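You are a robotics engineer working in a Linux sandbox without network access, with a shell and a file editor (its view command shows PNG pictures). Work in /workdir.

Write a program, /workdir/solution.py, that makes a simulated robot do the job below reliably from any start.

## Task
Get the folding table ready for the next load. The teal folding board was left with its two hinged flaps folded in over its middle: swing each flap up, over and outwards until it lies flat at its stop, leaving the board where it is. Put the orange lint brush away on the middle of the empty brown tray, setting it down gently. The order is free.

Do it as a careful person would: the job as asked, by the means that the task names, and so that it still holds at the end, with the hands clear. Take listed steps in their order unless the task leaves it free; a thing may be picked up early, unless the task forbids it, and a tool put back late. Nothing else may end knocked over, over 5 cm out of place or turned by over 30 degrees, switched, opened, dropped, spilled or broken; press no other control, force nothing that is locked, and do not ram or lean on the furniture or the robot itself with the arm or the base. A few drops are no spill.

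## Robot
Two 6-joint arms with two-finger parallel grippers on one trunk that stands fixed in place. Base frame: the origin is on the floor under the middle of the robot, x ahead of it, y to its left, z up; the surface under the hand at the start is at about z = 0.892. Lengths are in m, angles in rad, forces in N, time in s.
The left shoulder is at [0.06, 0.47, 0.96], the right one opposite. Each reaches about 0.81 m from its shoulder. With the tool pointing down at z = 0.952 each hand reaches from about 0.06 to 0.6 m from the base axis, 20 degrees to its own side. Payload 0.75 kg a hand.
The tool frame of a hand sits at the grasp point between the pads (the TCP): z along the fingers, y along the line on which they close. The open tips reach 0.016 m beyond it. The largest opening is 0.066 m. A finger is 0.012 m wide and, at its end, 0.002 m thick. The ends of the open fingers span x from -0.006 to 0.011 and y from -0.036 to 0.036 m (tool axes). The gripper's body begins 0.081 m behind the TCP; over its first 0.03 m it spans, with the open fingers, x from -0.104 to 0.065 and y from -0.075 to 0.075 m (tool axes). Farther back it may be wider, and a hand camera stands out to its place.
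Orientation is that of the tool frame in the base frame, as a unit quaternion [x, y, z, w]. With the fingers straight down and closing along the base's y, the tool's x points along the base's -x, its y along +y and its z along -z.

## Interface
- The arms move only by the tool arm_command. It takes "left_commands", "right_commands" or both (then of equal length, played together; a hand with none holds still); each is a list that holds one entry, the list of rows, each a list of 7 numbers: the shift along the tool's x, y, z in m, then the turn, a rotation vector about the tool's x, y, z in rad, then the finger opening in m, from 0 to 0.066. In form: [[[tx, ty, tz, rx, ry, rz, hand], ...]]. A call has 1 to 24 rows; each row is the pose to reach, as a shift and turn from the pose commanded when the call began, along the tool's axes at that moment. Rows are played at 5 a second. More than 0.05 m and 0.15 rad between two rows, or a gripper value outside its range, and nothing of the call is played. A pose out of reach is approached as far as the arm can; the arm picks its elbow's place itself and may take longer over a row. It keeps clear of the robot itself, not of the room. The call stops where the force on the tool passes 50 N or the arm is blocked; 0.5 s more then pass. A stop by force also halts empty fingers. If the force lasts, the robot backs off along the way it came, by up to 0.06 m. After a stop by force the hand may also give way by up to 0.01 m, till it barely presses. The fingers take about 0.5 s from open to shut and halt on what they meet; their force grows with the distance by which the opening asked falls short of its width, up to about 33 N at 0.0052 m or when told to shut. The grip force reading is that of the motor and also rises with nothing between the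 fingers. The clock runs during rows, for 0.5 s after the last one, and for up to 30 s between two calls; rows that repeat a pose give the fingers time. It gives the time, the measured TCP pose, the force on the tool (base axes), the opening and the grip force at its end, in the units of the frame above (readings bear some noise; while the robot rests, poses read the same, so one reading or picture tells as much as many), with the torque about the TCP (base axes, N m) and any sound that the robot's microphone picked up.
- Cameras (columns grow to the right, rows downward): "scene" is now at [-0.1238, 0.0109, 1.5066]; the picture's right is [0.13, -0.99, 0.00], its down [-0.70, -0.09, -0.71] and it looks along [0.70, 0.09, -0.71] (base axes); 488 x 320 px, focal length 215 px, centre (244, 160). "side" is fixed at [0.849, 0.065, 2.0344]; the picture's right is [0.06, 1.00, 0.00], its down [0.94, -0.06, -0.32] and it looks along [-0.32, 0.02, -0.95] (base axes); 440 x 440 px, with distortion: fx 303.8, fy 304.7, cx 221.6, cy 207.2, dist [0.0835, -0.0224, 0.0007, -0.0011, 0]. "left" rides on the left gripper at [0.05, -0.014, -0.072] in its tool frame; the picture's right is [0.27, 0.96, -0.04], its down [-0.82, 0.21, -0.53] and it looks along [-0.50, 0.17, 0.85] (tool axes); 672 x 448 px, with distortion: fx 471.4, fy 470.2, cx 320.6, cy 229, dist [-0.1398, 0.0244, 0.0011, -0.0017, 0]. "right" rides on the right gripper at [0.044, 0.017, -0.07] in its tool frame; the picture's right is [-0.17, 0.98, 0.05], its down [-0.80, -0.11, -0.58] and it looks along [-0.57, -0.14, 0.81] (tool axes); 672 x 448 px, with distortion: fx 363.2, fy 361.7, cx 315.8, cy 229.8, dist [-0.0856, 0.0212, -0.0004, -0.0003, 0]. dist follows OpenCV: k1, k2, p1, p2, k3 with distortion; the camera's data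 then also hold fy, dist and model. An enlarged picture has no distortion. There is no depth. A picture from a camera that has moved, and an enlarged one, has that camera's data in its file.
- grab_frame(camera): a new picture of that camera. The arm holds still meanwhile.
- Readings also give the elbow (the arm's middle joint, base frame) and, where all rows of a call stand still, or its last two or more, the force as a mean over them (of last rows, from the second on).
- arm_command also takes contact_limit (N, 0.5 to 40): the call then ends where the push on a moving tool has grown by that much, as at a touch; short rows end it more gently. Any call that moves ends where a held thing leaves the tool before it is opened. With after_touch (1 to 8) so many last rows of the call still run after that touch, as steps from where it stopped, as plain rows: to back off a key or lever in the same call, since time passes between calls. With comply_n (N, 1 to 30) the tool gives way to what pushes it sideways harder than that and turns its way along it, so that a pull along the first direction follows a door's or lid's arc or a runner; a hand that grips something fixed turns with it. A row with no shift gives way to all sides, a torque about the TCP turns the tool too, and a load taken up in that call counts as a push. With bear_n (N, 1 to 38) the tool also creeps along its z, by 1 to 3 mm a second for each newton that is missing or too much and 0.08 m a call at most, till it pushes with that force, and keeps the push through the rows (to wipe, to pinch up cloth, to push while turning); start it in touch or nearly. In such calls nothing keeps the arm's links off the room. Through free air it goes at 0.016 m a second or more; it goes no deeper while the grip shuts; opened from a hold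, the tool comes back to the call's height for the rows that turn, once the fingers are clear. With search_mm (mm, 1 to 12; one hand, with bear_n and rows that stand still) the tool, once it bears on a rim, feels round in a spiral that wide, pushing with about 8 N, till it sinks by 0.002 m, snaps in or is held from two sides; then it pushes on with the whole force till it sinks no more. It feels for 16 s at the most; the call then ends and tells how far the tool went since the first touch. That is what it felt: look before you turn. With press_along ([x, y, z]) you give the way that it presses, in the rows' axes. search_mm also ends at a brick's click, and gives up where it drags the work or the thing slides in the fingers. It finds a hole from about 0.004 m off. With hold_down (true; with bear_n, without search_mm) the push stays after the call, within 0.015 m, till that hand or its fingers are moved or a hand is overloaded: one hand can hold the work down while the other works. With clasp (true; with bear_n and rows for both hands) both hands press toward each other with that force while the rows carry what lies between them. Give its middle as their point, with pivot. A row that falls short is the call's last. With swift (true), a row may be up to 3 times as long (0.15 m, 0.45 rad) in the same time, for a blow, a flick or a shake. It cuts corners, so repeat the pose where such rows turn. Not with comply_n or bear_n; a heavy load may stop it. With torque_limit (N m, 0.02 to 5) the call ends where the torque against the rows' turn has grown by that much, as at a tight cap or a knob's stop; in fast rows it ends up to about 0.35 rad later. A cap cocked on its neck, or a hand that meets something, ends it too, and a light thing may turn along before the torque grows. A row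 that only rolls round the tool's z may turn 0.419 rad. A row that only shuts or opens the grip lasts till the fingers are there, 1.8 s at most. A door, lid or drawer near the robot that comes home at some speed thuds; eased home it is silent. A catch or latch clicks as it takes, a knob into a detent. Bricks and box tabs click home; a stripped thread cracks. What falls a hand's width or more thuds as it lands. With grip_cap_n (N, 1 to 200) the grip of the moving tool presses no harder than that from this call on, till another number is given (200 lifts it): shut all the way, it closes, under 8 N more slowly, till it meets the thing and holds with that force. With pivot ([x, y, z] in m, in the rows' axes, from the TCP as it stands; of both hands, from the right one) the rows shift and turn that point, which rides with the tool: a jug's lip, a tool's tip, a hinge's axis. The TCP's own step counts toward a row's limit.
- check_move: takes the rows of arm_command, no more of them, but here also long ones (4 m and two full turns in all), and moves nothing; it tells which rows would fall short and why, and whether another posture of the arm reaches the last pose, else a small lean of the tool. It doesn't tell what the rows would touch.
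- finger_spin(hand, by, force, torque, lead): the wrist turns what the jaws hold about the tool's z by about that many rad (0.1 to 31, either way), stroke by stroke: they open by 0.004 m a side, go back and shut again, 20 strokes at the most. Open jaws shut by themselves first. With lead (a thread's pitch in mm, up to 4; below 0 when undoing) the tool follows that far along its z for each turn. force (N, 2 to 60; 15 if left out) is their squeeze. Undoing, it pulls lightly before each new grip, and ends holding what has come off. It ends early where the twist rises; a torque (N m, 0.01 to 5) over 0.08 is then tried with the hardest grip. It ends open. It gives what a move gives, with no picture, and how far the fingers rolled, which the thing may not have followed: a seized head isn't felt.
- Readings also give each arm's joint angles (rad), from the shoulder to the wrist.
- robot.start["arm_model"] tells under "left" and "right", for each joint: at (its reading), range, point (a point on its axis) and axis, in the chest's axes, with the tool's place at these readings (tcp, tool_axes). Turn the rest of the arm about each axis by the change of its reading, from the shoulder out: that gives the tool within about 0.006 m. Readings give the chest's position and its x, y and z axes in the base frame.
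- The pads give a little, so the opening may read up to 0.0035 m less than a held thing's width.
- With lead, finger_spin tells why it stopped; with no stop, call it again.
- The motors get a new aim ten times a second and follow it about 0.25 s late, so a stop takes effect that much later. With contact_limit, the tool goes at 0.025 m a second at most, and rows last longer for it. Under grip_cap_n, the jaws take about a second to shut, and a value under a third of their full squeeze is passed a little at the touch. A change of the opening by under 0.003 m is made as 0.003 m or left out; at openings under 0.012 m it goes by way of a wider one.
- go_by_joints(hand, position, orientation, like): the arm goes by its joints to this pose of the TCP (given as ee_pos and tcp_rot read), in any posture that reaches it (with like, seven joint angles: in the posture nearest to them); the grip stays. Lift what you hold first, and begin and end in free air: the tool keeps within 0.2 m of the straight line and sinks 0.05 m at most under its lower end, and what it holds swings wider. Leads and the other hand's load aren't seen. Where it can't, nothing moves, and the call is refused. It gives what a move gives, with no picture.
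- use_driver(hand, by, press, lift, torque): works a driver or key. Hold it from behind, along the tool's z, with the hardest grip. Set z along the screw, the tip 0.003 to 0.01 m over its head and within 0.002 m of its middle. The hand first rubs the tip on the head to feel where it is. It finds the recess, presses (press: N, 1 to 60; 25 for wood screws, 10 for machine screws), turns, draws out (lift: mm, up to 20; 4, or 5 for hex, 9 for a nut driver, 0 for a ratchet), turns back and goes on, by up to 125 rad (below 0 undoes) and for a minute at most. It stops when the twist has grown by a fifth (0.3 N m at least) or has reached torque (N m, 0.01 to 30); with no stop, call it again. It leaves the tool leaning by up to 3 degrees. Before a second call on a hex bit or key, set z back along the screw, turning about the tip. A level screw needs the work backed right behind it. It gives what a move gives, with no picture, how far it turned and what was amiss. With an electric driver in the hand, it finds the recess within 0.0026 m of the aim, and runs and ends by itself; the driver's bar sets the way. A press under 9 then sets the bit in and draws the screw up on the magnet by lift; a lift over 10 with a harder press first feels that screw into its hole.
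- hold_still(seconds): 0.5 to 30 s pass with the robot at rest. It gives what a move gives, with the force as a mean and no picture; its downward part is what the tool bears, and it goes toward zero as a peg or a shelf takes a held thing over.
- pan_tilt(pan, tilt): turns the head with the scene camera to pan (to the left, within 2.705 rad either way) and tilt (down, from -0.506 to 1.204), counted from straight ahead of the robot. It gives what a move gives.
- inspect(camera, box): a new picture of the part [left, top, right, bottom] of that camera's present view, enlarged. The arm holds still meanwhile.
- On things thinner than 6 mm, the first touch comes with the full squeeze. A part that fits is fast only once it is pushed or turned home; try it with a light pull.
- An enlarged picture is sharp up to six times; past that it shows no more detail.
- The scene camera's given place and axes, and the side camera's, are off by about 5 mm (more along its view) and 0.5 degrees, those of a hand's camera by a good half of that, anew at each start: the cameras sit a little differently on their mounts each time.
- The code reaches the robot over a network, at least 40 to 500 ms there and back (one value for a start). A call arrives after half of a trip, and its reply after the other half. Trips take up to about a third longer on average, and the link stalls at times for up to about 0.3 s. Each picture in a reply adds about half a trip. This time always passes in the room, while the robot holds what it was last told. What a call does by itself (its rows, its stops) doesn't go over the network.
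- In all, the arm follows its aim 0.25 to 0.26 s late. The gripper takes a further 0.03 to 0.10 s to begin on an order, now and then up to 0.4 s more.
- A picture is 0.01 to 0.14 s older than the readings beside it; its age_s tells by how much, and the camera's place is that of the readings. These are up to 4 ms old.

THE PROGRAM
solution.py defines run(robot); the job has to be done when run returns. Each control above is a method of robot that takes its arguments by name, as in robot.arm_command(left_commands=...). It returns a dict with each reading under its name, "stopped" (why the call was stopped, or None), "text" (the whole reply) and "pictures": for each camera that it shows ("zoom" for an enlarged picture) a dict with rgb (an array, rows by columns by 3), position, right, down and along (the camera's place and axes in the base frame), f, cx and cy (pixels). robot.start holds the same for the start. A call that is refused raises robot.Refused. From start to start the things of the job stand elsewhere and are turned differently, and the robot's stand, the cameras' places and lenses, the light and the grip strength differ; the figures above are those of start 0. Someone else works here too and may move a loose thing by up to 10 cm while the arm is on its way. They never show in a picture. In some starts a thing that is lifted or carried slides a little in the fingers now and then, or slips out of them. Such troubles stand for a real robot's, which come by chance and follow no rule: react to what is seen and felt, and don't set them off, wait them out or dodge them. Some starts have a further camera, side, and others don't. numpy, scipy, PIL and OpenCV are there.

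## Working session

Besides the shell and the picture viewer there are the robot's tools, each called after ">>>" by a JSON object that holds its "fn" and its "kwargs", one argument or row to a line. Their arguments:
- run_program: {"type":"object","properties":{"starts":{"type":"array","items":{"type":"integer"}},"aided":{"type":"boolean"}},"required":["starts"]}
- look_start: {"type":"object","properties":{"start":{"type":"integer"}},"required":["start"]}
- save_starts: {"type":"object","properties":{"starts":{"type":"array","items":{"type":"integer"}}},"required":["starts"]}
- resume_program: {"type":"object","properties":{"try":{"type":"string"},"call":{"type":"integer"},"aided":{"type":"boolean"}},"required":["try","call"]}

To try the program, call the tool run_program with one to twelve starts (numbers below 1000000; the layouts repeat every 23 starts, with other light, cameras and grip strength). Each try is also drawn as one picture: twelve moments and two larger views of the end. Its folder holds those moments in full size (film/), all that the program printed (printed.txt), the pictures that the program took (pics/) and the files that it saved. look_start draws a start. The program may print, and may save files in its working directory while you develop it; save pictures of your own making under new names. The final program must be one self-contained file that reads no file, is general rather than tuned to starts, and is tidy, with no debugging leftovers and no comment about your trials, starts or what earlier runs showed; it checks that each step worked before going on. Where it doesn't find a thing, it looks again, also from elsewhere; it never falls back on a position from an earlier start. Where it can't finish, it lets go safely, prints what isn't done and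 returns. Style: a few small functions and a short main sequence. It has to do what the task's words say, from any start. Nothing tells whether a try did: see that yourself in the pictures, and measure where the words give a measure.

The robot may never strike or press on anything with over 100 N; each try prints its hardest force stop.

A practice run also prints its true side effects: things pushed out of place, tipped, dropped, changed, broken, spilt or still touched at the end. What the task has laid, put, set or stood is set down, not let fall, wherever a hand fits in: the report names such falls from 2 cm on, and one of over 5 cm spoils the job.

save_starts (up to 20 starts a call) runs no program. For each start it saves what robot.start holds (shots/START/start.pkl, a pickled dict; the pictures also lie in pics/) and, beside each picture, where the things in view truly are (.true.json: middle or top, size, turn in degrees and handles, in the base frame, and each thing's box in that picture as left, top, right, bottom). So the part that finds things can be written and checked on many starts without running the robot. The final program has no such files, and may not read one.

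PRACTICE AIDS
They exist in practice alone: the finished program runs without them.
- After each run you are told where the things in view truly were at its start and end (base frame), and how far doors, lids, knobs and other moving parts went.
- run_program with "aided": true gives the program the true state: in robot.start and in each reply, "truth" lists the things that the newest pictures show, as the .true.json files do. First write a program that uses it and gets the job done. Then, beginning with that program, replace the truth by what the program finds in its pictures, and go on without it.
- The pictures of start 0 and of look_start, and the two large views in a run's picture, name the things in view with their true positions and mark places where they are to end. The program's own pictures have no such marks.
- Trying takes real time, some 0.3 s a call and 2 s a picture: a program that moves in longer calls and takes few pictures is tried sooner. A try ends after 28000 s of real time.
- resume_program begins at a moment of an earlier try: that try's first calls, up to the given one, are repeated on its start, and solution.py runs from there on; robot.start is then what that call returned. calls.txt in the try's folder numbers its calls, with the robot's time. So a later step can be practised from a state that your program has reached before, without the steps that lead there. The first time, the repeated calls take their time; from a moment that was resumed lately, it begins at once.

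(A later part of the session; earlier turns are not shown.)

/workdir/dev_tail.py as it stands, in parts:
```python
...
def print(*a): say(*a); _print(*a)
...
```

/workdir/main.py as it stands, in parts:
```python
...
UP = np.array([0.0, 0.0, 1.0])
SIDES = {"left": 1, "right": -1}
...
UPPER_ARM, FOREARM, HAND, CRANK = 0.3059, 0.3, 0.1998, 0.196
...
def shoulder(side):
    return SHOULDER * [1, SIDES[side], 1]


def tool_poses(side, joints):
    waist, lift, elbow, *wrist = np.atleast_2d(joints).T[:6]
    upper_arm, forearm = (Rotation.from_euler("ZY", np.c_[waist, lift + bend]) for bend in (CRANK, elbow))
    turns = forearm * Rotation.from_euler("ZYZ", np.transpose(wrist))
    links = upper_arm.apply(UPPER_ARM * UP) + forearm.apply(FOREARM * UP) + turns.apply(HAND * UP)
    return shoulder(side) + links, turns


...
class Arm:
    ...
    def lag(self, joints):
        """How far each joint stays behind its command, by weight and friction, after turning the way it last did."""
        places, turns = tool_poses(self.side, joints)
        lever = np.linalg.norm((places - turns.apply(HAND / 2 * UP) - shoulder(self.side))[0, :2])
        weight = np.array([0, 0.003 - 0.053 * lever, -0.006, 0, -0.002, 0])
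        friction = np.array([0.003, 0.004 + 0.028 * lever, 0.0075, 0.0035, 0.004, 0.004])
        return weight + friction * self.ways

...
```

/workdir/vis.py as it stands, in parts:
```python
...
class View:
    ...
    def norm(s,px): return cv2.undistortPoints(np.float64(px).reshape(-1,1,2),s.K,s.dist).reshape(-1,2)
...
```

```bash
cd /workdir && cat > an10.py <<'E'
import pickle,sys,glob,numpy as np
import matplotlib; matplotlib.use('Agg')
E
python3 an10.py 2>&1 | tail -1; cat > an10.py <<'E'
import pickle,sys,glob,numpy as np
from main import *
np.set_printoptions(precision=1,suppress=True,linewidth=220,floatmode='fixed')
L=pickle.load(open('runs/%s/log.pkl'%sys.argv[1],'rb'))
prev={}
for k,kw,r in L:
    if k!='follow': continue
    s=kw['side'];q=kw['joints'];c=kw['command'][:6]
    p,t=tool_poses(s,q);lever=np.linalg.norm((p - t.apply(HAND / 2 * UP) - shoulder(s))[0, :2])
    d=q-prev.get(s,q);prev[s]=q
    print(s[0],'%.2f'%lever,' | '.join('%7.1f w%4.1f lag %5.1f tr %5.1f e %5.1f'%(d[j]*1e3,kw['ways'][j],(c-q)[j]*1e3,kw['trim'][j]*1e3,(q-kw['goal'])[j]*1e3) for j in (0,1,2,4)))
E
python3 an10.py 007_start1
```

```text
ModuleNotFoundError: No module named 'matplotlib'
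l 0.32     0.0 w 0.0 lag   0.0 tr   0.0 e   0.0 |     0.0 w-1.0 lag -22.0 tr   5.0 e  -5.1 |     0.0 w 1.0 lag  13.9 tr  12.4 e -12.4 |     0.0 w 1.0 lag  -2.5 tr  -4.5 e   4.5
r 0.32     0.0 w 0.1 lag  -1.4 tr  -1.7 e   1.7 |     0.0 w-1.0 lag -20.0 tr   6.9 e  -7.2 |     0.0 w 1.0 lag  12.3 tr  10.8 e -10.8 |     0.0 w 1.0 lag   2.0 tr   0.0 e  -0.0
l 0.47   155.0 w-1.0 lag  -4.4 tr  -1.4 e   1.4 |   361.0 w 1.0 lag  -7.2 tr  -2.4 e   2.5 |   132.0 w-1.0 lag  -9.2 tr   4.3 e  -4.3 |  -778.0 w-1.0 lag -11.1 tr  -5.1 e   5.1
l 0.46  -192.0 w-1.0 lag  -4.7 tr  -1.7 e   0.2 |   -35.0 w-1.0 lag -42.7 tr  -4.3 e   1.8 |    79.0 w 1.0 lag   1.9 tr   0.4 e   3.9 |   -77.0 w-1.0 lag  -7.4 tr  -1.4 e  -3.7
l 0.50  -174.0 w-1.0 lag  -5.2 tr  -2.2 e   0.5 |   199.0 w 1.0 lag  -0.1 tr   5.5 e  -9.8 |  -319.0 w-1.0 lag -22.0 tr  -8.5 e   8.9 |   330.0 w 1.0 lag   9.6 tr   7.6 e  -9.0
l 0.41   -53.0 w-1.0 lag  -2.5 tr   0.5 e  -2.6 |  -337.0 w-1.0 lag -43.3 tr  -9.0 e  14.7 |    62.0 w 1.0 lag   3.9 tr   2.4 e -10.9 |   162.0 w 1.0 lag   4.1 tr   2.1 e   5.5
r 0.58   166.0 w 1.0 lag  -0.6 tr  -3.6 e   3.6 |   810.0 w 1.0 lag   5.7 tr  13.2 e -13.3 |  -234.0 w-1.0 lag -30.6 tr -17.1 e  17.1 |  -733.0 w-1.0 lag  -5.9 tr   0.1 e  -0.1
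r 0.57  -230.0 w-1.0 lag  -4.4 tr  -1.4 e  -2.2 |  -141.0 w-1.0 lag -54.9 tr  -7.5 e  21.1 |   100.0 w 1.0 lag   5.7 tr   4.2 e -21.3 |  -179.0 w-1.0 lag -13.3 tr  -7.3 e   7.4
r 0.57  -189.0 w-1.0 lag  -3.5 tr  -0.5 e  -0.9 |   -32.0 w-1.0 lag -46.3 tr   0.7 e  -8.3 |     5.0 w 0.6 lag  -4.0 tr  -2.2 e   6.3 |    -8.0 w-0.9 lag  -4.9 tr   0.9 e  -8.2
r 0.46   -19.0 w-1.0 lag  -4.5 tr  -1.5 e   1.0 |  -434.0 w-1.0 lag -35.4 tr   2.9 e  -2.3 |   229.0 w 1.0 lag  -7.0 tr  -8.5 e   6.4 |    84.0 w 1.0 lag   0.3 tr  -1.7 e   2.6
r 0.57   225.0 w 1.0 lag   5.7 tr   2.7 e  -2.7 |   898.0 w 1.0 lag  -3.0 tr   4.2 e  -4.2 |  -707.0 w-1.0 lag -24.3 tr -10.8 e  10.8 |   713.0 w 1.0 lag  15.3 tr  13.3 e -13.3
r 0.58     7.0 w 1.0 lag   1.4 tr  -1.6 e   4.3 |  -146.0 w-1.0 lag -52.0 tr  -4.0 e   8.2 |   269.0 w 1.0 lag  -7.4 tr  -8.9 e  -1.9 |  -441.0 w-1.0 lag   3.0 tr   9.0 e   4.3
r 0.52    30.0 w 1.0 lag   0.1 tr  -2.9 e   1.3 |  -353.0 w-1.0 lag -47.8 tr  -4.3 e   0.3 |    71.0 w 1.0 lag   1.1 tr  -0.4 e  -8.6 |   159.0 w 1.0 lag  -1.9 tr  -3.9 e  12.9
l 0.57   137.0 w-1.0 lag  -0.6 tr   2.4 e  -2.4 |   646.0 w 1.0 lag   5.2 tr  12.3 e -12.4 |  -459.0 w-1.0 lag -34.1 tr -20.0 e  20.6 |   -59.0 w 1.0 lag  10.7 tr   8.7 e  -8.7
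l 0.57     1.0 w-0.2 lag   3.2 tr   3.8 e  -1.4 |    47.0 w 1.0 lag   3.3 tr  10.6 e   1.8 |   182.0 w 1.0 lag -13.3 tr -14.8 e  -5.2 |  -229.0 w-1.0 lag   5.1 tr  11.1 e  -2.3
l 0.57     9.0 w 1.0 lag   3.6 tr   0.6 e   3.2 |    39.0 w 1.0 lag  -4.0 tr   3.2 e   7.3 |     2.0 w 1.0 lag  -7.4 tr  -8.9 e  -5.9 |   -27.0 w-1.0 lag  -1.8 tr   4.2 e   6.9
l 0.57    -2.0 w-0.1 lag  -0.8 tr  -0.6 e   1.2 |    -2.0 w-1.0 lag -49.4 tr  -2.1 e   5.3 |     7.0 w 1.0 lag  -8.5 tr -10.0 e   1.1 |    -9.0 w-1.0 lag   0.3 tr   6.3 e  -2.1
l 0.57    -3.0 w-0.5 lag  -0.2 tr   1.2 e  -1.8 |    -7.0 w-1.0 lag -47.7 tr  -0.5 e  -1.7 |     5.0 w 0.6 lag -17.4 tr -16.1 e   6.1 |     0.0 w-0.3 lag   5.1 tr   8.4 e  -2.1
l 0.58     5.0 w 1.0 lag   3.3 tr   1.2 e   0.7 |    17.0 w 1.0 lag  -5.3 tr  -0.5 e  -2.5 |   -23.0 w-0.9 lag -10.5 tr -16.1 e -18.4 |    -7.0 w-1.0 lag  -7.9 tr   8.4 e  10.3
l 0.58     5.0 w 1.0 lag   2.4 tr   1.2 e   1.8 |    18.0 w 1.0 lag  -1.7 tr  -0.5 e  -6.2 |     4.0 w 1.0 lag  -9.3 tr -16.1 e  -5.3 |   -23.0 w-1.0 lag   2.0 tr   8.4 e   0.4
l 0.58     5.0 w 1.0 lag   1.3 tr   1.2 e   2.8 |    24.0 w 1.0 lag  -3.4 tr  -0.5 e  -4.6 |   -18.0 w-0.8 lag -15.6 tr -16.1 e -12.6 |   -10.0 w-1.0 lag  -0.3 tr   8.4 e   2.6
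l 0.52   -20.0 w-1.0 lag  -3.1 tr  -0.1 e   1.3 |  -415.0 w-1.0 lag -48.2 tr  -5.1 e   4.7 |   182.0 w 1.0 lag   3.0 tr   1.5 e -17.6 |   104.0 w 1.0 lag  -1.1 tr  -3.1 e  11.5
l 0.57     3.0 w-1.0 lag  -3.6 tr  -0.6 e   0.6 |   291.0 w 1.0 lag  -7.0 tr   0.2 e  -0.2 |  -363.0 w-1.0 lag -11.9 tr   1.6 e  -1.6 |   213.0 w 1.0 lag  -1.3 tr  -3.3 e   3.3
l 0.57    -3.0 w-0.9 lag  -1.0 tr   1.7 e  -2.4 |    28.0 w 1.0 lag  -1.8 tr   5.4 e  -5.2 |   213.0 w 1.0 lag  -0.6 tr  -2.1 e   3.6 |  -242.0 w-1.0 lag  -6.1 tr  -0.1 e  -3.3
l 0.57     8.0 w 1.0 lag   3.7 tr   0.7 e   1.0 |    44.0 w 1.0 lag  -6.4 tr   0.9 e   4.5 |     3.0 w 0.1 lag -12.8 tr  -7.7 e   5.6 |   -35.0 w-1.0 lag  -3.4 tr   2.6 e  -2.7
l 0.57     2.0 w 0.7 lag  -0.3 tr  -2.3 e   3.0 |     0.0 w-0.5 lag -40.7 tr  -3.5 e   4.5 |   -12.0 w-1.0 lag -14.9 tr  -1.4 e  -6.4 |     0.0 w-0.1 lag   2.9 tr   5.3 e  -2.7
l 0.58     2.0 w 1.0 lag   2.5 tr  -2.3 e  -1.8 |    14.0 w 1.0 lag  -3.4 tr  -3.5 e  -7.5 |    -9.0 w-1.0 lag -15.1 tr  -1.4 e   0.3 |    -7.0 w-1.0 lag  -2.5 tr   5.3 e   1.8
l 0.58     1.0 w 1.0 lag   4.0 tr  -2.3 e  -3.3 |    22.0 w 1.0 lag  -6.4 tr  -3.5 e  -4.5 |    -7.0 w-1.0 lag -11.7 tr  -1.4 e  -3.2 |   -14.0 w-1.0 lag  -4.1 tr   5.3 e   3.4
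l 0.58     2.0 w 1.0 lag   4.5 tr  -2.3 e  -3.8 |    16.0 w 1.0 lag  -2.8 tr  -3.5 e  -8.2 |    -2.0 w-1.0 lag -14.7 tr  -1.4 e  -0.1 |   -14.0 w-1.0 lag  -4.9 tr   5.3 e   4.2
l 0.52   -24.0 w-1.0 lag  -3.2 tr  -0.2 e  -2.1 |  -422.0 w-1.0 lag -42.3 tr   0.5 e  -4.1 |   199.0 w 1.0 lag  -3.0 tr  -4.5 e   3.2 |   103.0 w 1.0 lag  -1.2 tr  -3.2 e   8.5
l 0.57    14.0 w-1.0 lag  -5.6 tr  -2.6 e   2.6 |   295.0 w 1.0 lag  -3.7 tr   3.5 e  -3.5 |  -382.0 w-1.0 lag -15.4 tr  -1.9 e   1.9 |   208.0 w 1.0 lag  -0.2 tr  -2.2 e   2.2
l 0.57    -7.0 w-1.0 lag  -1.1 tr   1.9 e  -4.4 |    40.0 w 1.0 lag  -7.3 tr  -0.1 e   3.6 |   201.0 w 1.0 lag   4.6 tr   3.1 e  -5.0 |  -236.0 w-1.0 lag  -9.7 tr  -3.7 e   1.6
l 0.57     8.0 w 1.0 lag   5.7 tr   2.7 e  -0.8 |    28.0 w 1.0 lag  -5.8 tr   1.5 e  -1.6 |     9.0 w 1.0 lag   3.6 tr   2.1 e   0.9 |   -38.0 w-1.0 lag  -9.8 tr  -3.8 e   0.0
l 0.57     2.0 w 1.0 lag   5.8 tr   2.7 e  -0.1 |    16.0 w 1.0 lag  -5.0 tr   1.5 e  -0.9 |    -2.0 w-0.6 lag -11.5 tr   2.1 e   2.9 |   -18.0 w-1.0 lag  -3.1 tr  -3.8 e  -6.6
l 0.58     5.0 w 1.0 lag   4.1 tr   2.7 e   1.6 |    19.0 w 1.0 lag  -7.3 tr   1.5 e   1.4 |    -9.0 w-1.0 lag -10.3 tr   2.1 e  -1.0 |    -7.0 w-1.0 lag  -8.1 tr  -3.8 e  -1.6
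l 0.58     4.0 w 1.0 lag   3.3 tr   2.7 e   2.4 |    21.0 w 1.0 lag -11.2 tr   1.5 e   5.2 |   -12.0 w-1.0 lag  -4.5 tr   2.1 e  -6.9 |    -9.0 w-1.0 lag -10.6 tr  -3.8 e   0.9
l 0.58     3.0 w 1.0 lag   3.5 tr   2.7 e   2.1 |     8.0 w 1.0 lag  -1.6 tr   1.5 e  -4.4 |    -2.0 w-1.0 lag  -9.7 tr   2.1 e  -1.7 |   -22.0 w-1.0 lag   0.5 tr  -3.8 e -10.2
l 0.58     2.0 w 1.0 lag   4.7 tr   2.7 e   0.9 |    20.0 w 1.0 lag  -3.5 tr   1.5 e  -2.6 |     0.0 w-1.0 lag -17.9 tr   2.1 e   6.6 |    -9.0 w-1.0 lag  -0.8 tr  -3.8 e  -8.9
l 0.58     4.0 w 1.0 lag   3.7 tr   0.7 e   2.0 |   -27.0 w-1.0 lag -57.9 tr  -9.8 e  11.3 |   -49.0 w-1.0 lag -10.0 tr   3.5 e  -1.3 |    80.0 w 1.0 lag  -1.7 tr  -3.7 e  -0.0
l 0.58    -7.0 w-1.0 lag  -4.8 tr  -1.8 e   2.5 |   -27.0 w-1.0 lag -58.2 tr -10.4 e   0.6 |    35.0 w 1.0 lag   2.3 tr   0.8 e   2.7 |   -15.0 w-1.0 lag  -7.5 tr  -1.5 e  -2.2
l 0.59  -204.0 w-1.0 lag  -4.3 tr  -1.3 e  -0.5 |    36.0 w 1.0 lag -12.2 tr  -4.5 e  -5.9 |   -92.0 w-1.0 lag  -5.2 tr   8.3 e  -7.5 |    26.0 w 1.0 lag  -0.8 tr  -2.8 e   1.3
l 0.59    -2.0 w-0.8 lag  -1.2 tr   1.3 e  -2.5 |     2.0 w 1.0 lag  -8.2 tr  -0.6 e  -3.9 |    15.0 w 1.0 lag   2.3 tr   0.8 e   7.5 |    -2.0 w 0.6 lag  -1.8 tr  -2.1 e  -0.7
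l 0.59     0.0 w-0.8 lag  -1.2 tr   1.3 e   0.0 |     5.0 w 1.0 lag  -9.6 tr  -0.6 e   1.3 |     7.0 w 1.0 lag   1.0 tr   0.8 e   1.4 |   -14.0 w-1.0 lag  -3.2 tr  -2.1 e  -4.9
l 0.59     0.0 w-0.8 lag  -1.2 tr   1.3 e   0.0 |     5.0 w 1.0 lag -10.8 tr  -0.6 e   2.5 |     0.0 w 1.0 lag   6.3 tr   0.8 e  -4.0 |    -5.0 w-1.0 lag  -7.2 tr  -2.1 e  -0.8
l 0.59     0.0 w-0.8 lag  -1.2 tr   1.3 e   0.0 |     6.0 w 1.0 lag -12.9 tr  -0.6 e   4.6 |     7.0 w 1.0 lag   4.5 tr   0.8 e  -2.1 |    -9.0 w-1.0 lag  -7.1 tr  -2.1 e  -1.0
l 0.59     0.0 w-0.8 lag  -1.2 tr   1.3 e   0.0 |     0.0 w 0.8 lag -12.3 tr  -0.6 e   0.5 |    13.0 w 1.0 lag  -3.7 tr   0.8 e   6.0 |   -12.0 w-1.0 lag  -3.9 tr  -2.1 e  -4.2
l 0.59    -2.0 w-0.8 lag   0.8 tr   1.3 e  -2.0 |     7.0 w 1.0 lag -11.5 tr  -0.6 e   3.3 |     0.0 w 0.5 lag  -2.7 tr   0.8 e   1.4 |    -7.0 w-1.0 lag  -5.5 tr  -2.1 e  -2.5
l 0.59     0.0 w-0.2 lag   2.8 tr   1.3 e  -2.0 |     3.0 w 1.0 lag -10.2 tr  -0.6 e   1.9 |     7.0 w 1.0 lag  -1.8 tr   0.8 e   4.1 |   -14.0 w-1.0 lag  -0.1 tr  -2.1 e  -8.0
l 0.59     2.0 w 0.5 lag   2.8 tr   1.3 e   0.0 |     0.0 w 1.0 lag  -5.7 tr  -0.6 e  -2.6 |     5.0 w 1.0 lag  -2.7 tr   0.8 e   5.0 |    -7.0 w-1.0 lag  -1.5 tr  -2.1 e  -6.6
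l 0.59     0.0 w 0.5 lag   2.8 tr   1.3 e   0.0 |     0.0 w 1.0 lag  -1.1 tr  -0.6 e  -7.2 |     0.0 w 0.6 lag  -1.7 tr   0.8 e   1.1 |     0.0 w-1.0 lag  -9.8 tr  -2.1 e   1.8
l 0.59     0.0 w 0.5 lag   2.8 tr   1.3 e   0.0 |     4.0 w 1.0 lag  -0.3 tr  -0.6 e  -7.9 |     2.0 w 1.0 lag   2.8 tr   0.8 e  -0.5 |    -9.0 w-1.0 lag  -9.0 tr  -2.1 e   1.0
l 0.53   -19.0 w-1.0 lag  -1.2 tr   1.8 e  -0.6 |  -416.0 w-1.0 lag -54.5 tr -10.7 e  10.3 |   214.0 w 1.0 lag  15.9 tr  14.4 e -13.5 |    82.0 w 1.0 lag  -9.4 tr -11.4 e   9.3
r 0.55  -131.0 w 1.0 lag  -0.1 tr  -3.1 e   3.1 |   204.0 w 1.0 lag  -7.8 tr  -1.1 e   1.1 |  -113.0 w-1.0 lag -10.0 tr   3.5 e  -3.5 |   139.0 w 1.0 lag   2.5 tr   0.5 e  -0.5
r 0.54    -5.0 w-0.0 lag  -1.2 tr  -1.1 e  -1.9 |    13.0 w 1.0 lag  -5.2 tr   1.4 e  -2.5 |   249.0 w 1.0 lag  -3.4 tr  -4.9 e   8.5 |  -256.0 w-1.0 lag  -2.7 tr   3.3 e  -2.8
r 0.55    -2.0 w-0.4 lag  -1.4 tr  -0.2 e  -0.9 |    22.0 w 1.0 lag  -8.4 tr  -1.8 e   3.2 |    16.0 w 1.0 lag   8.8 tr   7.3 e -12.3 |   -39.0 w-1.0 lag -14.0 tr  -8.0 e  11.2
r 0.54     0.0 w-0.4 lag  -1.6 tr  -0.2 e   0.1 |     0.0 w 1.0 lag  -2.6 tr  -1.8 e  -5.8 |    35.0 w 1.0 lag  -8.5 tr   7.3 e  17.3 |   -42.0 w-1.0 lag   2.4 tr  -8.0 e -16.3
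r 0.54     0.0 w-0.4 lag  -1.1 tr  -0.2 e  -0.2 |     9.0 w 1.0 lag  -3.1 tr  -1.8 e  -5.3 |     9.0 w-0.5 lag -15.5 tr   7.3 e  13.4 |   -22.0 w-1.0 lag   3.0 tr  -8.0 e -17.0
r 0.55    -2.0 w-0.2 lag   1.5 tr  -0.2 e  -2.4 |    12.0 w 1.0 lag  -6.0 tr  -1.8 e  -2.3 |     0.0 w-1.0 lag  -7.8 tr   7.3 e   1.7 |   -14.0 w-1.0 lag  -3.8 tr  -8.0 e -10.2
r 0.54     0.0 w 0.7 lag   4.4 tr  -0.2 e  -2.7 |     4.0 w 1.0 lag  -0.3 tr  -1.8 e  -8.1 |    22.0 w 1.0 lag  -4.2 tr   7.3 e  13.1 |   -21.0 w-1.0 lag  -3.1 tr  -8.0 e -10.9
r 0.54     2.0 w 1.0 lag   3.7 tr  -0.2 e  -0.9 |    16.0 w 1.0 lag  -6.0 tr  -1.8 e  -2.4 |     4.0 w-0.2 lag  -7.7 tr   7.3 e   7.6 |   -14.0 w-1.0 lag  -9.0 tr  -8.0 e  -5.0
r 0.54     2.0 w 1.0 lag   0.8 tr  -2.2 e   2.0 |   -44.0 w-1.0 lag -45.8 tr  -0.8 e  -1.1 |   -25.0 w-1.0 lag -24.1 tr -10.6 e  17.9 |    61.0 w 1.0 lag  11.9 tr   9.9 e -17.9
r 0.48  -252.0 w-1.0 lag  -5.2 tr  -2.2 e  -0.0 |  -229.0 w-1.0 lag -47.2 tr  -7.4 e   6.7 |   402.0 w 1.0 lag   1.7 tr   0.2 e -10.8 |  -157.0 w-1.0 lag  -8.3 tr  -2.3 e  12.2
r 0.48    -5.0 w-1.0 lag  -0.2 tr  -2.2 e  -5.0 |    -1.0 w 0.8 lag -10.1 tr  -7.4 e  -6.3 |     7.0 w 1.0 lag  -1.2 tr   0.2 e   2.8 |    -9.0 w-1.0 lag  -8.8 tr  -2.3 e   0.5
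r 0.48     2.0 w 0.7 lag   2.8 tr  -2.2 e  -3.0 |     1.0 w 1.0 lag  -1.7 tr  -7.4 e -10.7 |     7.0 w 1.0 lag  -4.1 tr   0.2 e   5.8 |   -17.0 w-1.0 lag  -1.2 tr  -2.3 e  -7.1
r 0.48     2.0 w 1.0 lag   1.8 tr  -2.2 e  -1.0 |    11.0 w 1.0 lag  -7.1 tr  -7.4 e  -5.2 |     0.0 w 0.3 lag  -5.2 tr   0.2 e   2.0 |   -11.0 w-1.0 lag   0.4 tr  -2.3 e  -8.7
r 0.48     0.0 w 1.0 lag   1.8 tr  -2.2 e  -1.0 |     3.0 w 1.0 lag  -4.5 tr  -7.4 e  -7.9 |     5.0 w 0.9 lag  -2.2 tr   0.2 e   3.3 |   -12.0 w-1.0 lag   3.1 tr  -2.3 e -11.4
r 0.48     0.0 w 1.0 lag   1.8 tr  -2.2 e  -1.0 |     9.0 w 1.0 lag  -7.8 tr  -7.4 e  -4.6 |     0.0 w 1.0 lag   1.9 tr   0.2 e  -0.2 |     2.0 w-0.3 lag  -5.3 tr  -2.3 e  -0.2
r 0.48     0.0 w 1.0 lag   1.8 tr  -2.2 e  -1.0 |     5.0 w 1.0 lag  -7.0 tr  -7.4 e  -5.4 |     4.0 w 1.0 lag   1.3 tr   0.2 e   0.4 |   -11.0 w-1.0 lag  -6.3 tr  -2.3 e  -2.0
r 0.48     0.0 w 1.0 lag   1.8 tr  -2.2 e  -1.0 |     5.0 w 1.0 lag  -6.1 tr  -7.4 e  -6.3 |     3.0 w 1.0 lag   1.5 tr   0.2 e   0.2 |    -8.0 w-1.0 lag  -7.4 tr  -2.3 e  -0.9
r 0.48     0.0 w 1.0 lag   1.8 tr  -2.2 e  -1.0 |     6.0 w 1.0 lag  -6.1 tr  -7.4 e  -6.3 |     0.0 w 1.0 lag   4.5 tr   0.2 e  -2.9 |    -4.0 w-1.0 lag -12.5 tr  -2.3 e   4.2
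r 0.48     0.0 w 1.0 lag   1.8 tr  -2.2 e  -1.0 |     7.0 w 1.0 lag  -7.0 tr  -7.4 e  -5.4 |     4.0 w 1.0 lag   3.4 tr   0.2 e  -1.7 |   -10.0 w-1.0 lag -11.5 tr  -2.3 e   3.2
r 0.48     0.0 w 1.0 lag   1.8 tr  -2.2 e  -1.0 |     0.0 w 1.0 lag  -0.8 tr  -7.4 e -11.6 |     1.0 w 1.0 lag   5.1 tr   0.2 e  -3.5 |    -6.0 w-1.0 lag -14.4 tr  -2.3 e   6.1
r 0.43     0.0 w 1.0 lag   0.9 tr  -2.1 e  -0.1 |  -393.0 w-1.0 lag -35.1 tr   0.4 e  -7.9 |   121.0 w 1.0 lag  -7.0 tr  -8.5 e   8.6 |   133.0 w 1.0 lag   5.4 tr   3.4 e  -5.7
l 0.53   624.0 w-1.0 lag   2.1 tr   5.1 e  -5.1 |   -84.0 w 1.0 lag  -3.2 tr   3.0 e  -3.1 |   201.0 w-1.0 lag -11.3 tr   2.2 e  -2.2 |  -358.0 w-1.0 lag  -7.5 tr  -1.5 e   1.5
l 0.53    13.0 w 0.7 lag  -0.7 tr  -2.8 e   7.9 |    46.0 w 1.0 lag  -2.2 tr   3.9 e  -0.9 |   117.0 w 1.0 lag  -9.7 tr -11.2 e  13.4 |  -125.0 w-1.0 lag  -3.6 tr   2.4 e  -3.9
l 0.57   -56.0 w-1.0 lag  -2.5 tr   0.5 e  -3.3 |   199.0 w 1.0 lag  -4.5 tr   2.7 e   1.3 |  -140.0 w-1.0 lag -14.9 tr  -1.4 e  -9.7 |   -84.0 w-1.0 lag  -4.3 tr   1.7 e   0.7
l 0.57     2.0 w 0.1 lag   2.2 tr   1.8 e  -1.3 |     0.0 w 0.6 lag -14.1 tr   1.5 e   1.3 |     4.0 w 1.0 lag   5.8 tr   4.3 e  -5.7 |    -2.0 w-1.0 lag  -2.9 tr   3.1 e  -1.3
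l 0.59   -27.0 w-1.0 lag  -0.1 tr   2.9 e  -1.0 |    96.0 w 1.0 lag  -3.5 tr   4.2 e  -2.7 |  -103.0 w-1.0 lag -18.8 tr  -5.3 e   9.6 |     0.0 w-1.0 lag  -3.0 tr   3.0 e   0.1
l 0.61   -57.0 w-1.0 lag  -6.9 tr  -3.9 e   6.8 |    59.0 w 1.0 lag  -6.8 tr   1.5 e   2.7 |  -211.0 w-1.0 lag -11.4 tr   2.1 e  -7.4 |    94.0 w 1.0 lag  -4.4 tr  -6.4 e   9.4
l 0.63   -56.0 w-1.0 lag  -3.7 tr  -3.9 e  -3.2 |    86.0 w 1.0 lag   0.3 tr   1.5 e  -7.7 |  -161.0 w-1.0 lag -31.1 tr   2.1 e  19.7 |    39.0 w 1.0 lag  10.2 tr  -6.4 e -14.6
l 0.62   -11.0 w-1.0 lag  -3.5 tr  -3.9 e  -3.4 |   -58.0 w-1.0 lag -59.2 tr   1.5 e   9.2 |    38.0 w 1.0 lag   1.7 tr   2.1 e   1.9 |    23.0 w 1.0 lag   0.7 tr  -6.4 e  -5.1
l 0.53    28.0 w 1.0 lag   1.3 tr  -1.7 e  -2.2 |  -499.0 w-1.0 lag -46.3 tr  -2.7 e   4.2 |   395.0 w 1.0 lag   3.5 tr   2.0 e   0.2 |   -14.0 w-1.0 lag  -6.0 tr  -0.0 e  -6.4
r 0.58   326.0 w-1.0 lag  -2.5 tr   0.5 e  -0.5 |   380.0 w 1.0 lag  -6.0 tr   1.6 e  -1.6 |  -428.0 w-1.0 lag -10.0 tr   3.5 e  -3.5 |  -494.0 w-1.0 lag -10.4 tr  -4.4 e   4.4
r 0.58     0.0 w-0.8 lag  -1.6 tr   0.9 e  -0.5 |    48.0 w 1.0 lag  -4.0 tr   3.6 e  -2.0 |   100.0 w 1.0 lag  -4.6 tr  -6.1 e   9.6 |   -72.0 w-1.0 lag  -6.1 tr  -0.1 e  -4.3
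r 0.63   -58.0 w-1.0 lag  -3.0 tr   0.0 e   0.9 |   228.0 w 1.0 lag  -7.1 tr   1.6 e   2.0 |  -262.0 w-1.0 lag -14.7 tr  -1.2 e  -4.8 |   -41.0 w-1.0 lag  -2.3 tr   3.7 e  -3.7
r 0.65   -40.0 w-1.0 lag  -1.5 tr   1.5 e  -1.5 |   101.0 w 1.0 lag  -8.4 tr   0.7 e   0.9 |  -145.0 w-1.0 lag -11.5 tr   2.0 e  -3.2 |    -7.0 w-1.0 lag  -2.5 tr   3.5 e   0.1
r 0.63   -87.0 w-1.0 lag  -1.0 tr   2.0 e  -0.5 |   -71.0 w 0.4 lag -32.6 tr -10.5 e  11.2 |    12.0 w-1.0 lag -13.6 tr  -0.1 e   2.1 |   162.0 w 1.0 lag   3.9 tr   1.9 e   1.6
r 0.61   -56.0 w-1.0 lag  -4.3 tr  -1.3 e   3.3 |   -51.0 w 1.0 lag  -2.3 tr   5.9 e -16.4 |   241.0 w 1.0 lag -11.5 tr -13.0 e  12.9 |  -206.0 w-1.0 lag  -6.2 tr  -0.2 e   2.1
r 0.63   -37.0 w-1.0 lag  -0.9 tr  -1.3 e  -3.4 |   140.0 w 1.0 lag  -8.1 tr   5.9 e   5.3 |  -229.0 w-1.0 lag -11.0 tr -13.0 e -15.4 |   134.0 w 1.0 lag  -0.9 tr  -0.2 e   2.7
r 0.60    20.0 w 1.0 lag   1.9 tr  -1.3 e  -0.2 |   -94.0 w-1.0 lag -49.0 tr   5.9 e   5.1 |   189.0 w 1.0 lag   0.6 tr -13.0 e -12.1 |   -82.0 w-1.0 lag  -4.0 tr  -0.2 e  -2.2
r 0.53    29.0 w 1.0 lag   1.7 tr  -1.3 e   0.1 |  -486.0 w-1.0 lag -47.8 tr  -3.9 e  10.1 |   365.0 w 1.0 lag   1.2 tr  -0.3 e -12.7 |    -1.0 w-0.4 lag  -1.0 tr   2.6 e  -2.8
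l 0.55  -319.0 w-1.0 lag  -2.6 tr   0.4 e  -0.4 |   265.0 w 1.0 lag  -4.8 tr   1.9 e  -1.9 |    29.0 w-1.0 lag  -9.2 tr   4.3 e  -4.3 |   207.0 w-1.0 lag  -3.5 tr   2.5 e  -2.5
l 0.55    -2.0 w-0.9 lag   0.2 tr   2.8 e  -2.4 |    73.0 w 1.0 lag  -5.2 tr   1.5 e   0.4 |    65.0 w 1.0 lag  -2.0 tr  -3.5 e   7.8 |   -56.0 w-1.0 lag   0.1 tr   6.1 e  -3.7
l 0.58    86.0 w 1.0 lag   2.1 tr  -0.9 e   3.7 |   182.0 w 1.0 lag  -6.3 tr   1.3 e   0.2 |  -162.0 w-1.0 lag -13.2 tr   0.3 e  -3.8 |   -71.0 w-1.0 lag  -2.7 tr   3.3 e   2.8
l 0.60    42.0 w 1.0 lag   5.0 tr   2.0 e  -2.9 |    54.0 w 1.0 lag -11.7 tr  -3.8 e   5.1 |   -91.0 w-1.0 lag  -5.3 tr   8.2 e  -7.9 |   -19.0 w-1.0 lag -12.1 tr  -6.1 e   9.4
l 0.57    29.0 w 1.0 lag   3.3 tr   0.3 e   1.7 |  -162.0 w-1.0 lag -54.9 tr  -7.8 e   3.9 |   188.0 w 1.0 lag  -5.5 tr  -7.0 e  15.2 |   -44.0 w-1.0 lag   0.8 tr   6.8 e -12.9
l 0.53    96.0 w 1.0 lag   1.4 tr  -1.6 e   1.9 |  -192.0 w-1.0 lag -47.9 tr  -3.9 e  -4.0 |   217.0 w 1.0 lag  -4.1 tr  -5.6 e  -1.4 |   -84.0 w-1.0 lag   1.0 tr   7.0 e  -0.3
l 0.51    68.0 w-1.0 lag  -0.2 tr   2.8 e  -4.3 |    29.0 w 1.0 lag  -5.2 tr   0.7 e  -4.6 |    71.0 w 1.0 lag  -1.7 tr  -3.2 e  -2.4 |    81.0 w 1.0 lag   1.2 tr  -0.8 e   7.8
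l 0.53    70.0 w-1.0 lag  -5.8 tr   2.8 e   5.5 |   137.0 w 1.0 lag  -3.6 tr   0.7 e  -2.0 |  -153.0 w-1.0 lag  -2.2 tr  -3.2 e -14.6 |    -9.0 w 1.0 lag  -1.0 tr  -0.8 e   2.3
l 0.55    -7.0 w-1.0 lag  -6.7 tr   2.8 e   6.4 |    36.0 w 1.0 lag   2.1 tr   0.7 e  -8.0 |  -124.0 w-1.0 lag -14.6 tr  -3.2 e  -2.2 |   124.0 w 1.0 lag   4.2 tr  -0.8 e  -2.9
l 0.53   -43.0 w-1.0 lag  -4.6 tr   2.8 e   4.4 |   -24.0 w-1.0 lag -46.6 tr   0.7 e   3.3 |    68.0 w 1.0 lag   1.5 tr  -3.2 e  -3.2 |     8.0 w 1.0 lag  -1.8 tr  -0.8 e   3.0
l 0.46   -70.0 w-1.0 lag   1.1 tr   4.1 e  -1.3 |  -428.0 w-1.0 lag -39.4 tr  -0.8 e   1.5 |   234.0 w 1.0 lag  -0.8 tr  -2.3 e  -0.9 |    91.0 w 1.0 lag  -1.9 tr  -3.9 e   3.2
```

```bash
cd /workdir && cat > an11.py <<'E'
import pickle,sys,glob,numpy as np
from main import *
np.set_printoptions(precision=1,suppress=True,linewidth=220,floatmode='fixed')
L=pickle.load(open('runs/%s/log.pkl'%sys.argv[1],'rb'))
n=0;D=[]
def jac(s,q):
    p,t=tool_poses(s,np.vstack([q,q+1e-5*np.eye(6)]))
    return np.c_[(p[1:]-p[0])/1e-5,(t[1:]*t[0].inv()).as_rotvec()/1e-5]
for k,kw,r in L:
    if k in('arm_command','grab_frame','inspect','go_by_joints','pan_tilt'): n+=1
    if k=='arm_command': last=r; rows=len(list(kw.values())[0][0])
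    if k!='follow': continue
    s=kw['side'];q=kw['joints'];c=kw['command'][:6]
    p,t=tool_poses(s,q); d=(p[0]-last[s+'_ee_pos'])*1e3; D.append(d)
    tau=jac(s,q)@np.r_[last[s+'_wrist_force'],last[s+'_ft_torque']]
    if int(sys.argv[2])<=n<=int(sys.argv[3]): print(n,s[0],rows,'fk-ee',d,'rot',(t[0]*Rotation.from_quat(last[s+'_tcp_rot']).inv()).as_rotvec()*1e3,'cmd',(c*1e3)[[1,2,4]],'q',(q*1e3)[[1,2,4]],'tau',np.round(tau[[0,1,2,4]]*10))
print(np.std(D,0),np.abs(D).max(0))
E
python3 an11.py 007_start1 105 132; python3 an11.py 007_start1 43 52
```

```text
107 r 21 fk-ee [-0.3  0.5  0.5] rot [2.2 1.9 2.2] cmd [ 749.2  718.0 1679.5] q [ 757.0  728.0 1677.0] tau [-9.0 32.0 66.0 53.0]
108 r 8 fk-ee [-0.2  0.1 -0.3] rot [-0.9  1.7  1.0] cmd [ 764.8  973.6 1418.3] q [ 770.0  977.0 1421.0] tau [  5.0 -36.0 -22.0  -0.0]
110 r 3 fk-ee [0.6 0.1 0.6] rot [ 2.1 -1.4  0.5] cmd [ 783.6 1001.8 1368.0] q [ 792.0  993.0 1382.0] tau [  5.0 -29.0 -19.0  -1.0]
111 r 2 fk-ee [ 0.3  0.0 -0.1] rot [ 1.8 -1.3  0.7] cmd [ 789.4 1019.5 1342.4] q [ 792.0 1028.0 1340.0] tau [  4.0 -26.0 -21.0  -4.0]
112 r 3 fk-ee [-0.3  0.1 -0.5] rot [ 0.4 -0.8  3.0] cmd [ 797.9 1021.5 1321.0] q [ 801.0 1037.0 1318.0] tau [ 2.0  0.0 28.0 29.0]
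113 r 3 fk-ee [ 0.2 -0.2  0.1] rot [-0.7 -1.0  1.3] cmd [ 807.0 1029.2 1300.2] q [ 813.0 1037.0 1304.0] tau [-2.0  7.0 39.0 33.0]
114 r 3 fk-ee [ 0.1 -0.2 -0.5] rot [ 0.8 -0.1  0.1] cmd [ 816.7 1054.8 1279.9] q [ 817.0 1059.0 1283.0] tau [ -0.0 -26.0 -17.0  -4.0]
115 r 2 fk-ee [-0.2  0.0 -0.4] rot [ 0.0  2.7 -1.5] cmd [ 827.0 1055.3 1260.0] q [ 833.0 1063.0 1269.0] tau [-5.0  1.0 27.0 26.0]
117 r 6 fk-ee [-0.4  0.4  0.1] rot [0.7 0.8 1.0] cmd [ 743.2 1013.9 1341.9] q [ 789.0 1038.0 1330.0] tau [ -0.0  37.0   9.0 -13.0]
118 r 16 fk-ee [-0.4  0.2 -0.3] rot [-1.6  2.0  1.4] cmd [ 512.8 1441.7 1164.7] q [ 560.0 1440.0 1173.0] tau [ -1.0  -1.0 -56.0 -39.0]
121 r 3 fk-ee [ 0.2 -0.1  0.0] rot [0.5 1.5 0.3] cmd [ 548.9 1445.8 1155.2] q [ 559.0 1447.0 1164.0] tau [ 5.0 -8.0 -3.0  3.0]
122 r 4 fk-ee [ 0.3 -0.1  0.1] rot [-0.2  0.0  0.6] cmd [ 558.3 1449.9 1145.8] q [ 560.0 1454.0 1147.0] tau [ -0.0 -22.0 -18.0  -1.0]
123 r 5 fk-ee [-0.1  0.6 -0.2] rot [-0.4  0.5  2.1] cmd [ 563.9 1448.8 1136.4] q [ 571.0 1454.0 1136.0] tau [-4.0 -5.0 14.0 13.0]
124 r 3 fk-ee [-0.3  0.4  0.1] rot [2.0 1.4 2.4] cmd [ 569.5 1456.8 1127.1] q [ 574.0 1459.0 1124.0] tau [ -4.0 -27.0 -19.0  -0.0]
125 r 2 fk-ee [-0.2  0.2  0.1] rot [-0.3  0.3  0.5] cmd [ 575.2 1460.9 1120.7] q [ 583.0 1459.0 1126.0] tau [ -1.0 -21.0 -17.0  -1.0]
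126 r 2 fk-ee [0.0 0.2 0.0] rot [ 1.1 -1.2  0.7] cmd [ 581.0 1464.3 1108.7] q [ 588.0 1463.0 1115.0] tau [  2.0 -23.0 -17.0  -0.0]
127 r 2 fk-ee [0.2 0.3 0.4] rot [ 1.1 -1.2 -1.1] cmd [ 586.9 1467.5 1099.6] q [ 593.0 1466.0 1107.0] tau [ -2.0 -23.0 -19.0  -1.0]
128 r 2 fk-ee [-0.0  0.5 -0.1] rot [2.0 0.6 1.0] cmd [ 592.9 1470.5 1090.5] q [ 599.0 1466.0 1103.0] tau [  1.0 -21.0 -17.0  -1.0]
129 r 2 fk-ee [-0.3  0.1 -0.3] rot [1.5 1.4 1.2] cmd [ 599.0 1473.4 1081.5] q [ 606.0 1470.0 1093.0] tau [  3.0 -22.0 -11.0   3.0]
130 r 2 fk-ee [-0.1  0.1 -0.2] rot [ 0.4  1.3 -0.7] cmd [ 605.2 1476.1 1072.6] q [ 606.0 1471.0 1087.0] tau [ -0.0 -48.0 -27.0   3.0]
132 r 11 fk-ee [-0.2  0.0  0.4] rot [1.7 1.4 1.9] cmd [ 177.9 1585.0 1225.4] q [ 213.0 1592.0 1220.0] tau [  7.0   1.0 -47.0 -35.0]
[0.3 0.3 0.4] [0.9 0.7 1.1]
43 l 17 fk-ee [ 0.2 -0.0  0.3] rot [-0.3 -0.8 -0.8] cmd [ 731.2  778.9 1387.7] q [ 726.0  813.0 1377.0] tau [11.0 26.0 64.0 56.0]
44 l 7 fk-ee [ 0.2 -0.1  0.0] rot [ 0.3 -1.1 -0.4] cmd [ 776.3  981.7 1153.1] q [ 773.0  995.0 1148.0] tau [  1.0 -30.0 -23.0  -5.0]
46 l 3 fk-ee [ 0.1  0.4 -0.4] rot [-0.7 -0.2  1.3] cmd [ 808.0  989.6 1119.2] q [ 812.0  997.0 1121.0] tau [  1.0 -11.0  10.0  15.0]
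47 l 2 fk-ee [0.3 0.0 0.0] rot [ 0.7  0.8 -1.1] cmd [ 760.6  995.5 1112.3] q [ 810.0 1004.0 1112.0] tau [ -6.0  -8.0 -59.0 -48.0]
48 l 1 fk-ee [ 0.1  0.3 -0.0] rot [ 0.4 -0.5  0.1] cmd [ 755.3  991.6 1117.1] q [ 803.0 1009.0 1112.0] tau [ -5.0  18.0 -19.0 -26.0]
49 l 3 fk-ee [0.5 0.2 0.6] rot [ 0.3 -0.0  1.6] cmd [ 814.7  975.5 1097.1] q [ 820.0  986.0 1105.0] tau [ 5.0 17.0 52.0 42.0]
50 l 3 fk-ee [-0.3 -0.5 -0.1] rot [ 0.0  0.2 -2.5] cmd [ 836.3  980.7 1084.0] q [ 838.0  990.0 1082.0] tau [  0.0 -21.0  -7.0   5.0]
51 l 4 fk-ee [-0.0 -0.1 -0.5] rot [ 0.7 -1.0 -2.1] cmd [ 858.6  956.4 1071.7] q [ 862.0  972.0 1072.0] tau [ 4.0  4.0 37.0 34.0]
52 l 10 fk-ee [0.1 0.1 0.0] rot [-0.1  0.2 -1.1] cmd [ 398.8 1157.0 1174.9] q [ 447.0 1154.0 1176.0] tau [-11.0 -12.0 -65.0 -49.0]
[0.3 0.3 0.4] [0.9 0.7 1.1]
```

```bash
cd /workdir && cat > an12.py <<'E'
import pickle,sys,glob,numpy as np
from main import *
np.set_printoptions(precision=1,suppress=True,linewidth=220,floatmode='fixed')
def jac(s,q):
    p,t=tool_poses(s,np.vstack([q,q+1e-5*np.eye(6)]))
    return (p[1:]-p[0])/1e-5
class A(Arm):
    def __init__(s,side,ways): s.side=side;s.ways=ways
ALL=[]
for run in sys.argv[1:]:
    L=pickle.load(open('runs/%s/log.pkl'%run,'rb'))
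    for side in SIDES:
        R=[]
        for k,kw,r in L:
            if k!='follow' or kw['side']!=side or kw['stopped']: continue
            q=kw['joints'];res=kw['command'][:6]-q-A(side,kw['ways']).lag(q)
            J=jac(side,q)@Rotation.from_euler('z',q[0]).as_matrix()
            if np.abs(res@J).max()<0.012: R.append((res,J,kw['ways'],q))
        if len(R)<4: continue
        ALL+=R
        out=[]
        for g in (0,.15,.3,.5,1):
            t=np.zeros(6);E=[]
            for res,J,w,q in R:
                E.append((t-res)@J);t+=g*(res-t)
            out.append(np.sqrt(np.mean(np.square(E),0))*1e3)
        print(run,side,len(R),*out,'mean',np.mean([-r[0]@r[1] for r in R],0)*1e3)
for a in (-1,1):
  for b in (-1,1):
    S=[r for r in ALL if r[2][1]==a and r[2][2]==b]
    E=np.array([-r[0]@r[1] for r in S])*1e3;print(a,b,len(S),E.mean(0),E.std(0),np.mean([r[0] for r in S],0)*1e3,np.std([r[0] for r in S],0)*1e3)
E
python3 an12.py 005_start0 005_start1 005_start3 007_start0 007_start1 $(cd runs; ls -d 006*)
```

```text
005_start0 left 37 [1.0 2.1 2.4] [1.0 2.2 2.4] [1.1 2.2 2.5] [1.1 2.3 2.6] [1.2 2.7 3.2] mean [ 0.2  0.4 -0.1]
005_start1 left 20 [1.2 1.2 6.0] [1.2 1.2 5.0] [1.1 1.3 4.5] [1.1 1.5 3.9] [1.0 2.0 3.4] mean [-0.6 -0.4 -4.1]
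005_start1 right 65 [1.4 1.6 4.5] [1.3 1.7 4.8] [1.3 1.8 5.0] [1.4 1.9 5.3] [1.6 2.4 6.3] mean [-0.6  0.2  0.6]
005_start3 right 44 [0.9 2.4 2.3] [1.0 2.5 2.4] [1.0 2.3 2.5] [1.1 2.3 2.6] [1.3 2.3 2.9] mean [-0.1 -0.0  0.2]
007_start0 left 13 [1.7 1.4 1.4] [1.3 1.4 1.4] [1.1 1.5 1.5] [1.1 1.5 1.7] [1.2 1.7 2.1] mean [-1.3  0.2 -0.5]
007_start1 left 39 [1.1 1.2 2.7] [1.1 1.2 2.7] [1.1 1.3 2.8] [1.1 1.3 2.9] [1.4 1.6 3.1] mean [-0.3 -0.4 -0.7]
007_start1 right 21 [1.1 1.0 2.9] [1.1 1.1 3.0] [1.2 1.1 3.2] [1.3 1.2 3.3] [1.8 1.3 3.9] mean [-0.6  0.3 -1.1]
006_start0 left 15 [0.9 0.9 0.9] [0.9 1.0 1.0] [0.9 1.0 1.1] [1.0 1.0 1.2] [1.1 1.2 1.5] mean [ 0.2  0.2 -0.3]
006_start6 left 11 [1.2 1.1 3.1] [1.3 1.0 3.1] [1.3 1.0 3.2] [1.4 1.0 3.3] [1.4 1.0 3.8] mean [-0.1 -0.4 -0.8]
006_start6 right 15 [1.1 1.1 1.6] [1.0 1.1 1.3] [1.1 1.2 1.3] [1.1 1.2 1.4] [1.5 1.4 1.9] mean [ 0.5  0.0 -1.2]
006_start7 left 15 [0.6 0.9 0.7] [0.6 0.7 0.8] [0.7 0.7 0.8] [0.8 0.6 0.9] [1.0 0.8 1.2] mean [-0.2 -0.6 -0.2]
006_start7 right 15 [0.5 1.2 1.2] [0.4 1.0 1.1] [0.5 1.0 1.1] [0.5 1.1 1.2] [0.7 1.3 1.4] mean [-0.3  0.8 -0.7]
006_start9 left 15 [1.1 0.8 1.3] [1.1 0.8 1.3] [1.2 0.8 1.4] [1.3 0.8 1.5] [1.5 0.9 2.1] mean [ 0.4  0.2 -0.5]
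006_start9 right 15 [1.1 0.8 1.3] [1.0 0.8 0.8] [1.0 0.9 0.7] [1.1 1.0 0.8] [1.4 1.3 0.8] mean [-0.6  0.2 -1.1]
-1 -1 13 [-0.2 -0.3 -2.2] [0.6 1.3 2.6] [ 0.7 -3.4 -1.1 -0.8  2.2  1.7] [2.5 3.2 5.8 2.5 4.8 2.6]
-1 1 122 [-0.3  0.3 -0.6] [1.2 1.3 3.8] [-0.6 -0.5 -0.5  0.6 -0.3 -0.5] [3.2 7.9 7.3 4.8 4.9 4.8]
1 -1 120 [-0.2  0.1 -0.1] [1.1 2.0 2.6] [-0.3  1.5 -2.2  0.6  1.5 -0.9] [3.3 5.8 8.5 5.7 5.2 4.4]
1 1 70 [-0.4 -0.1 -0.2] [1.0 1.2 1.7] [ 0.0  1.3 -1.9  0.8  0.0 -0.8] [2.1 3.7 5.8 5.3 4.2 5.8]
```

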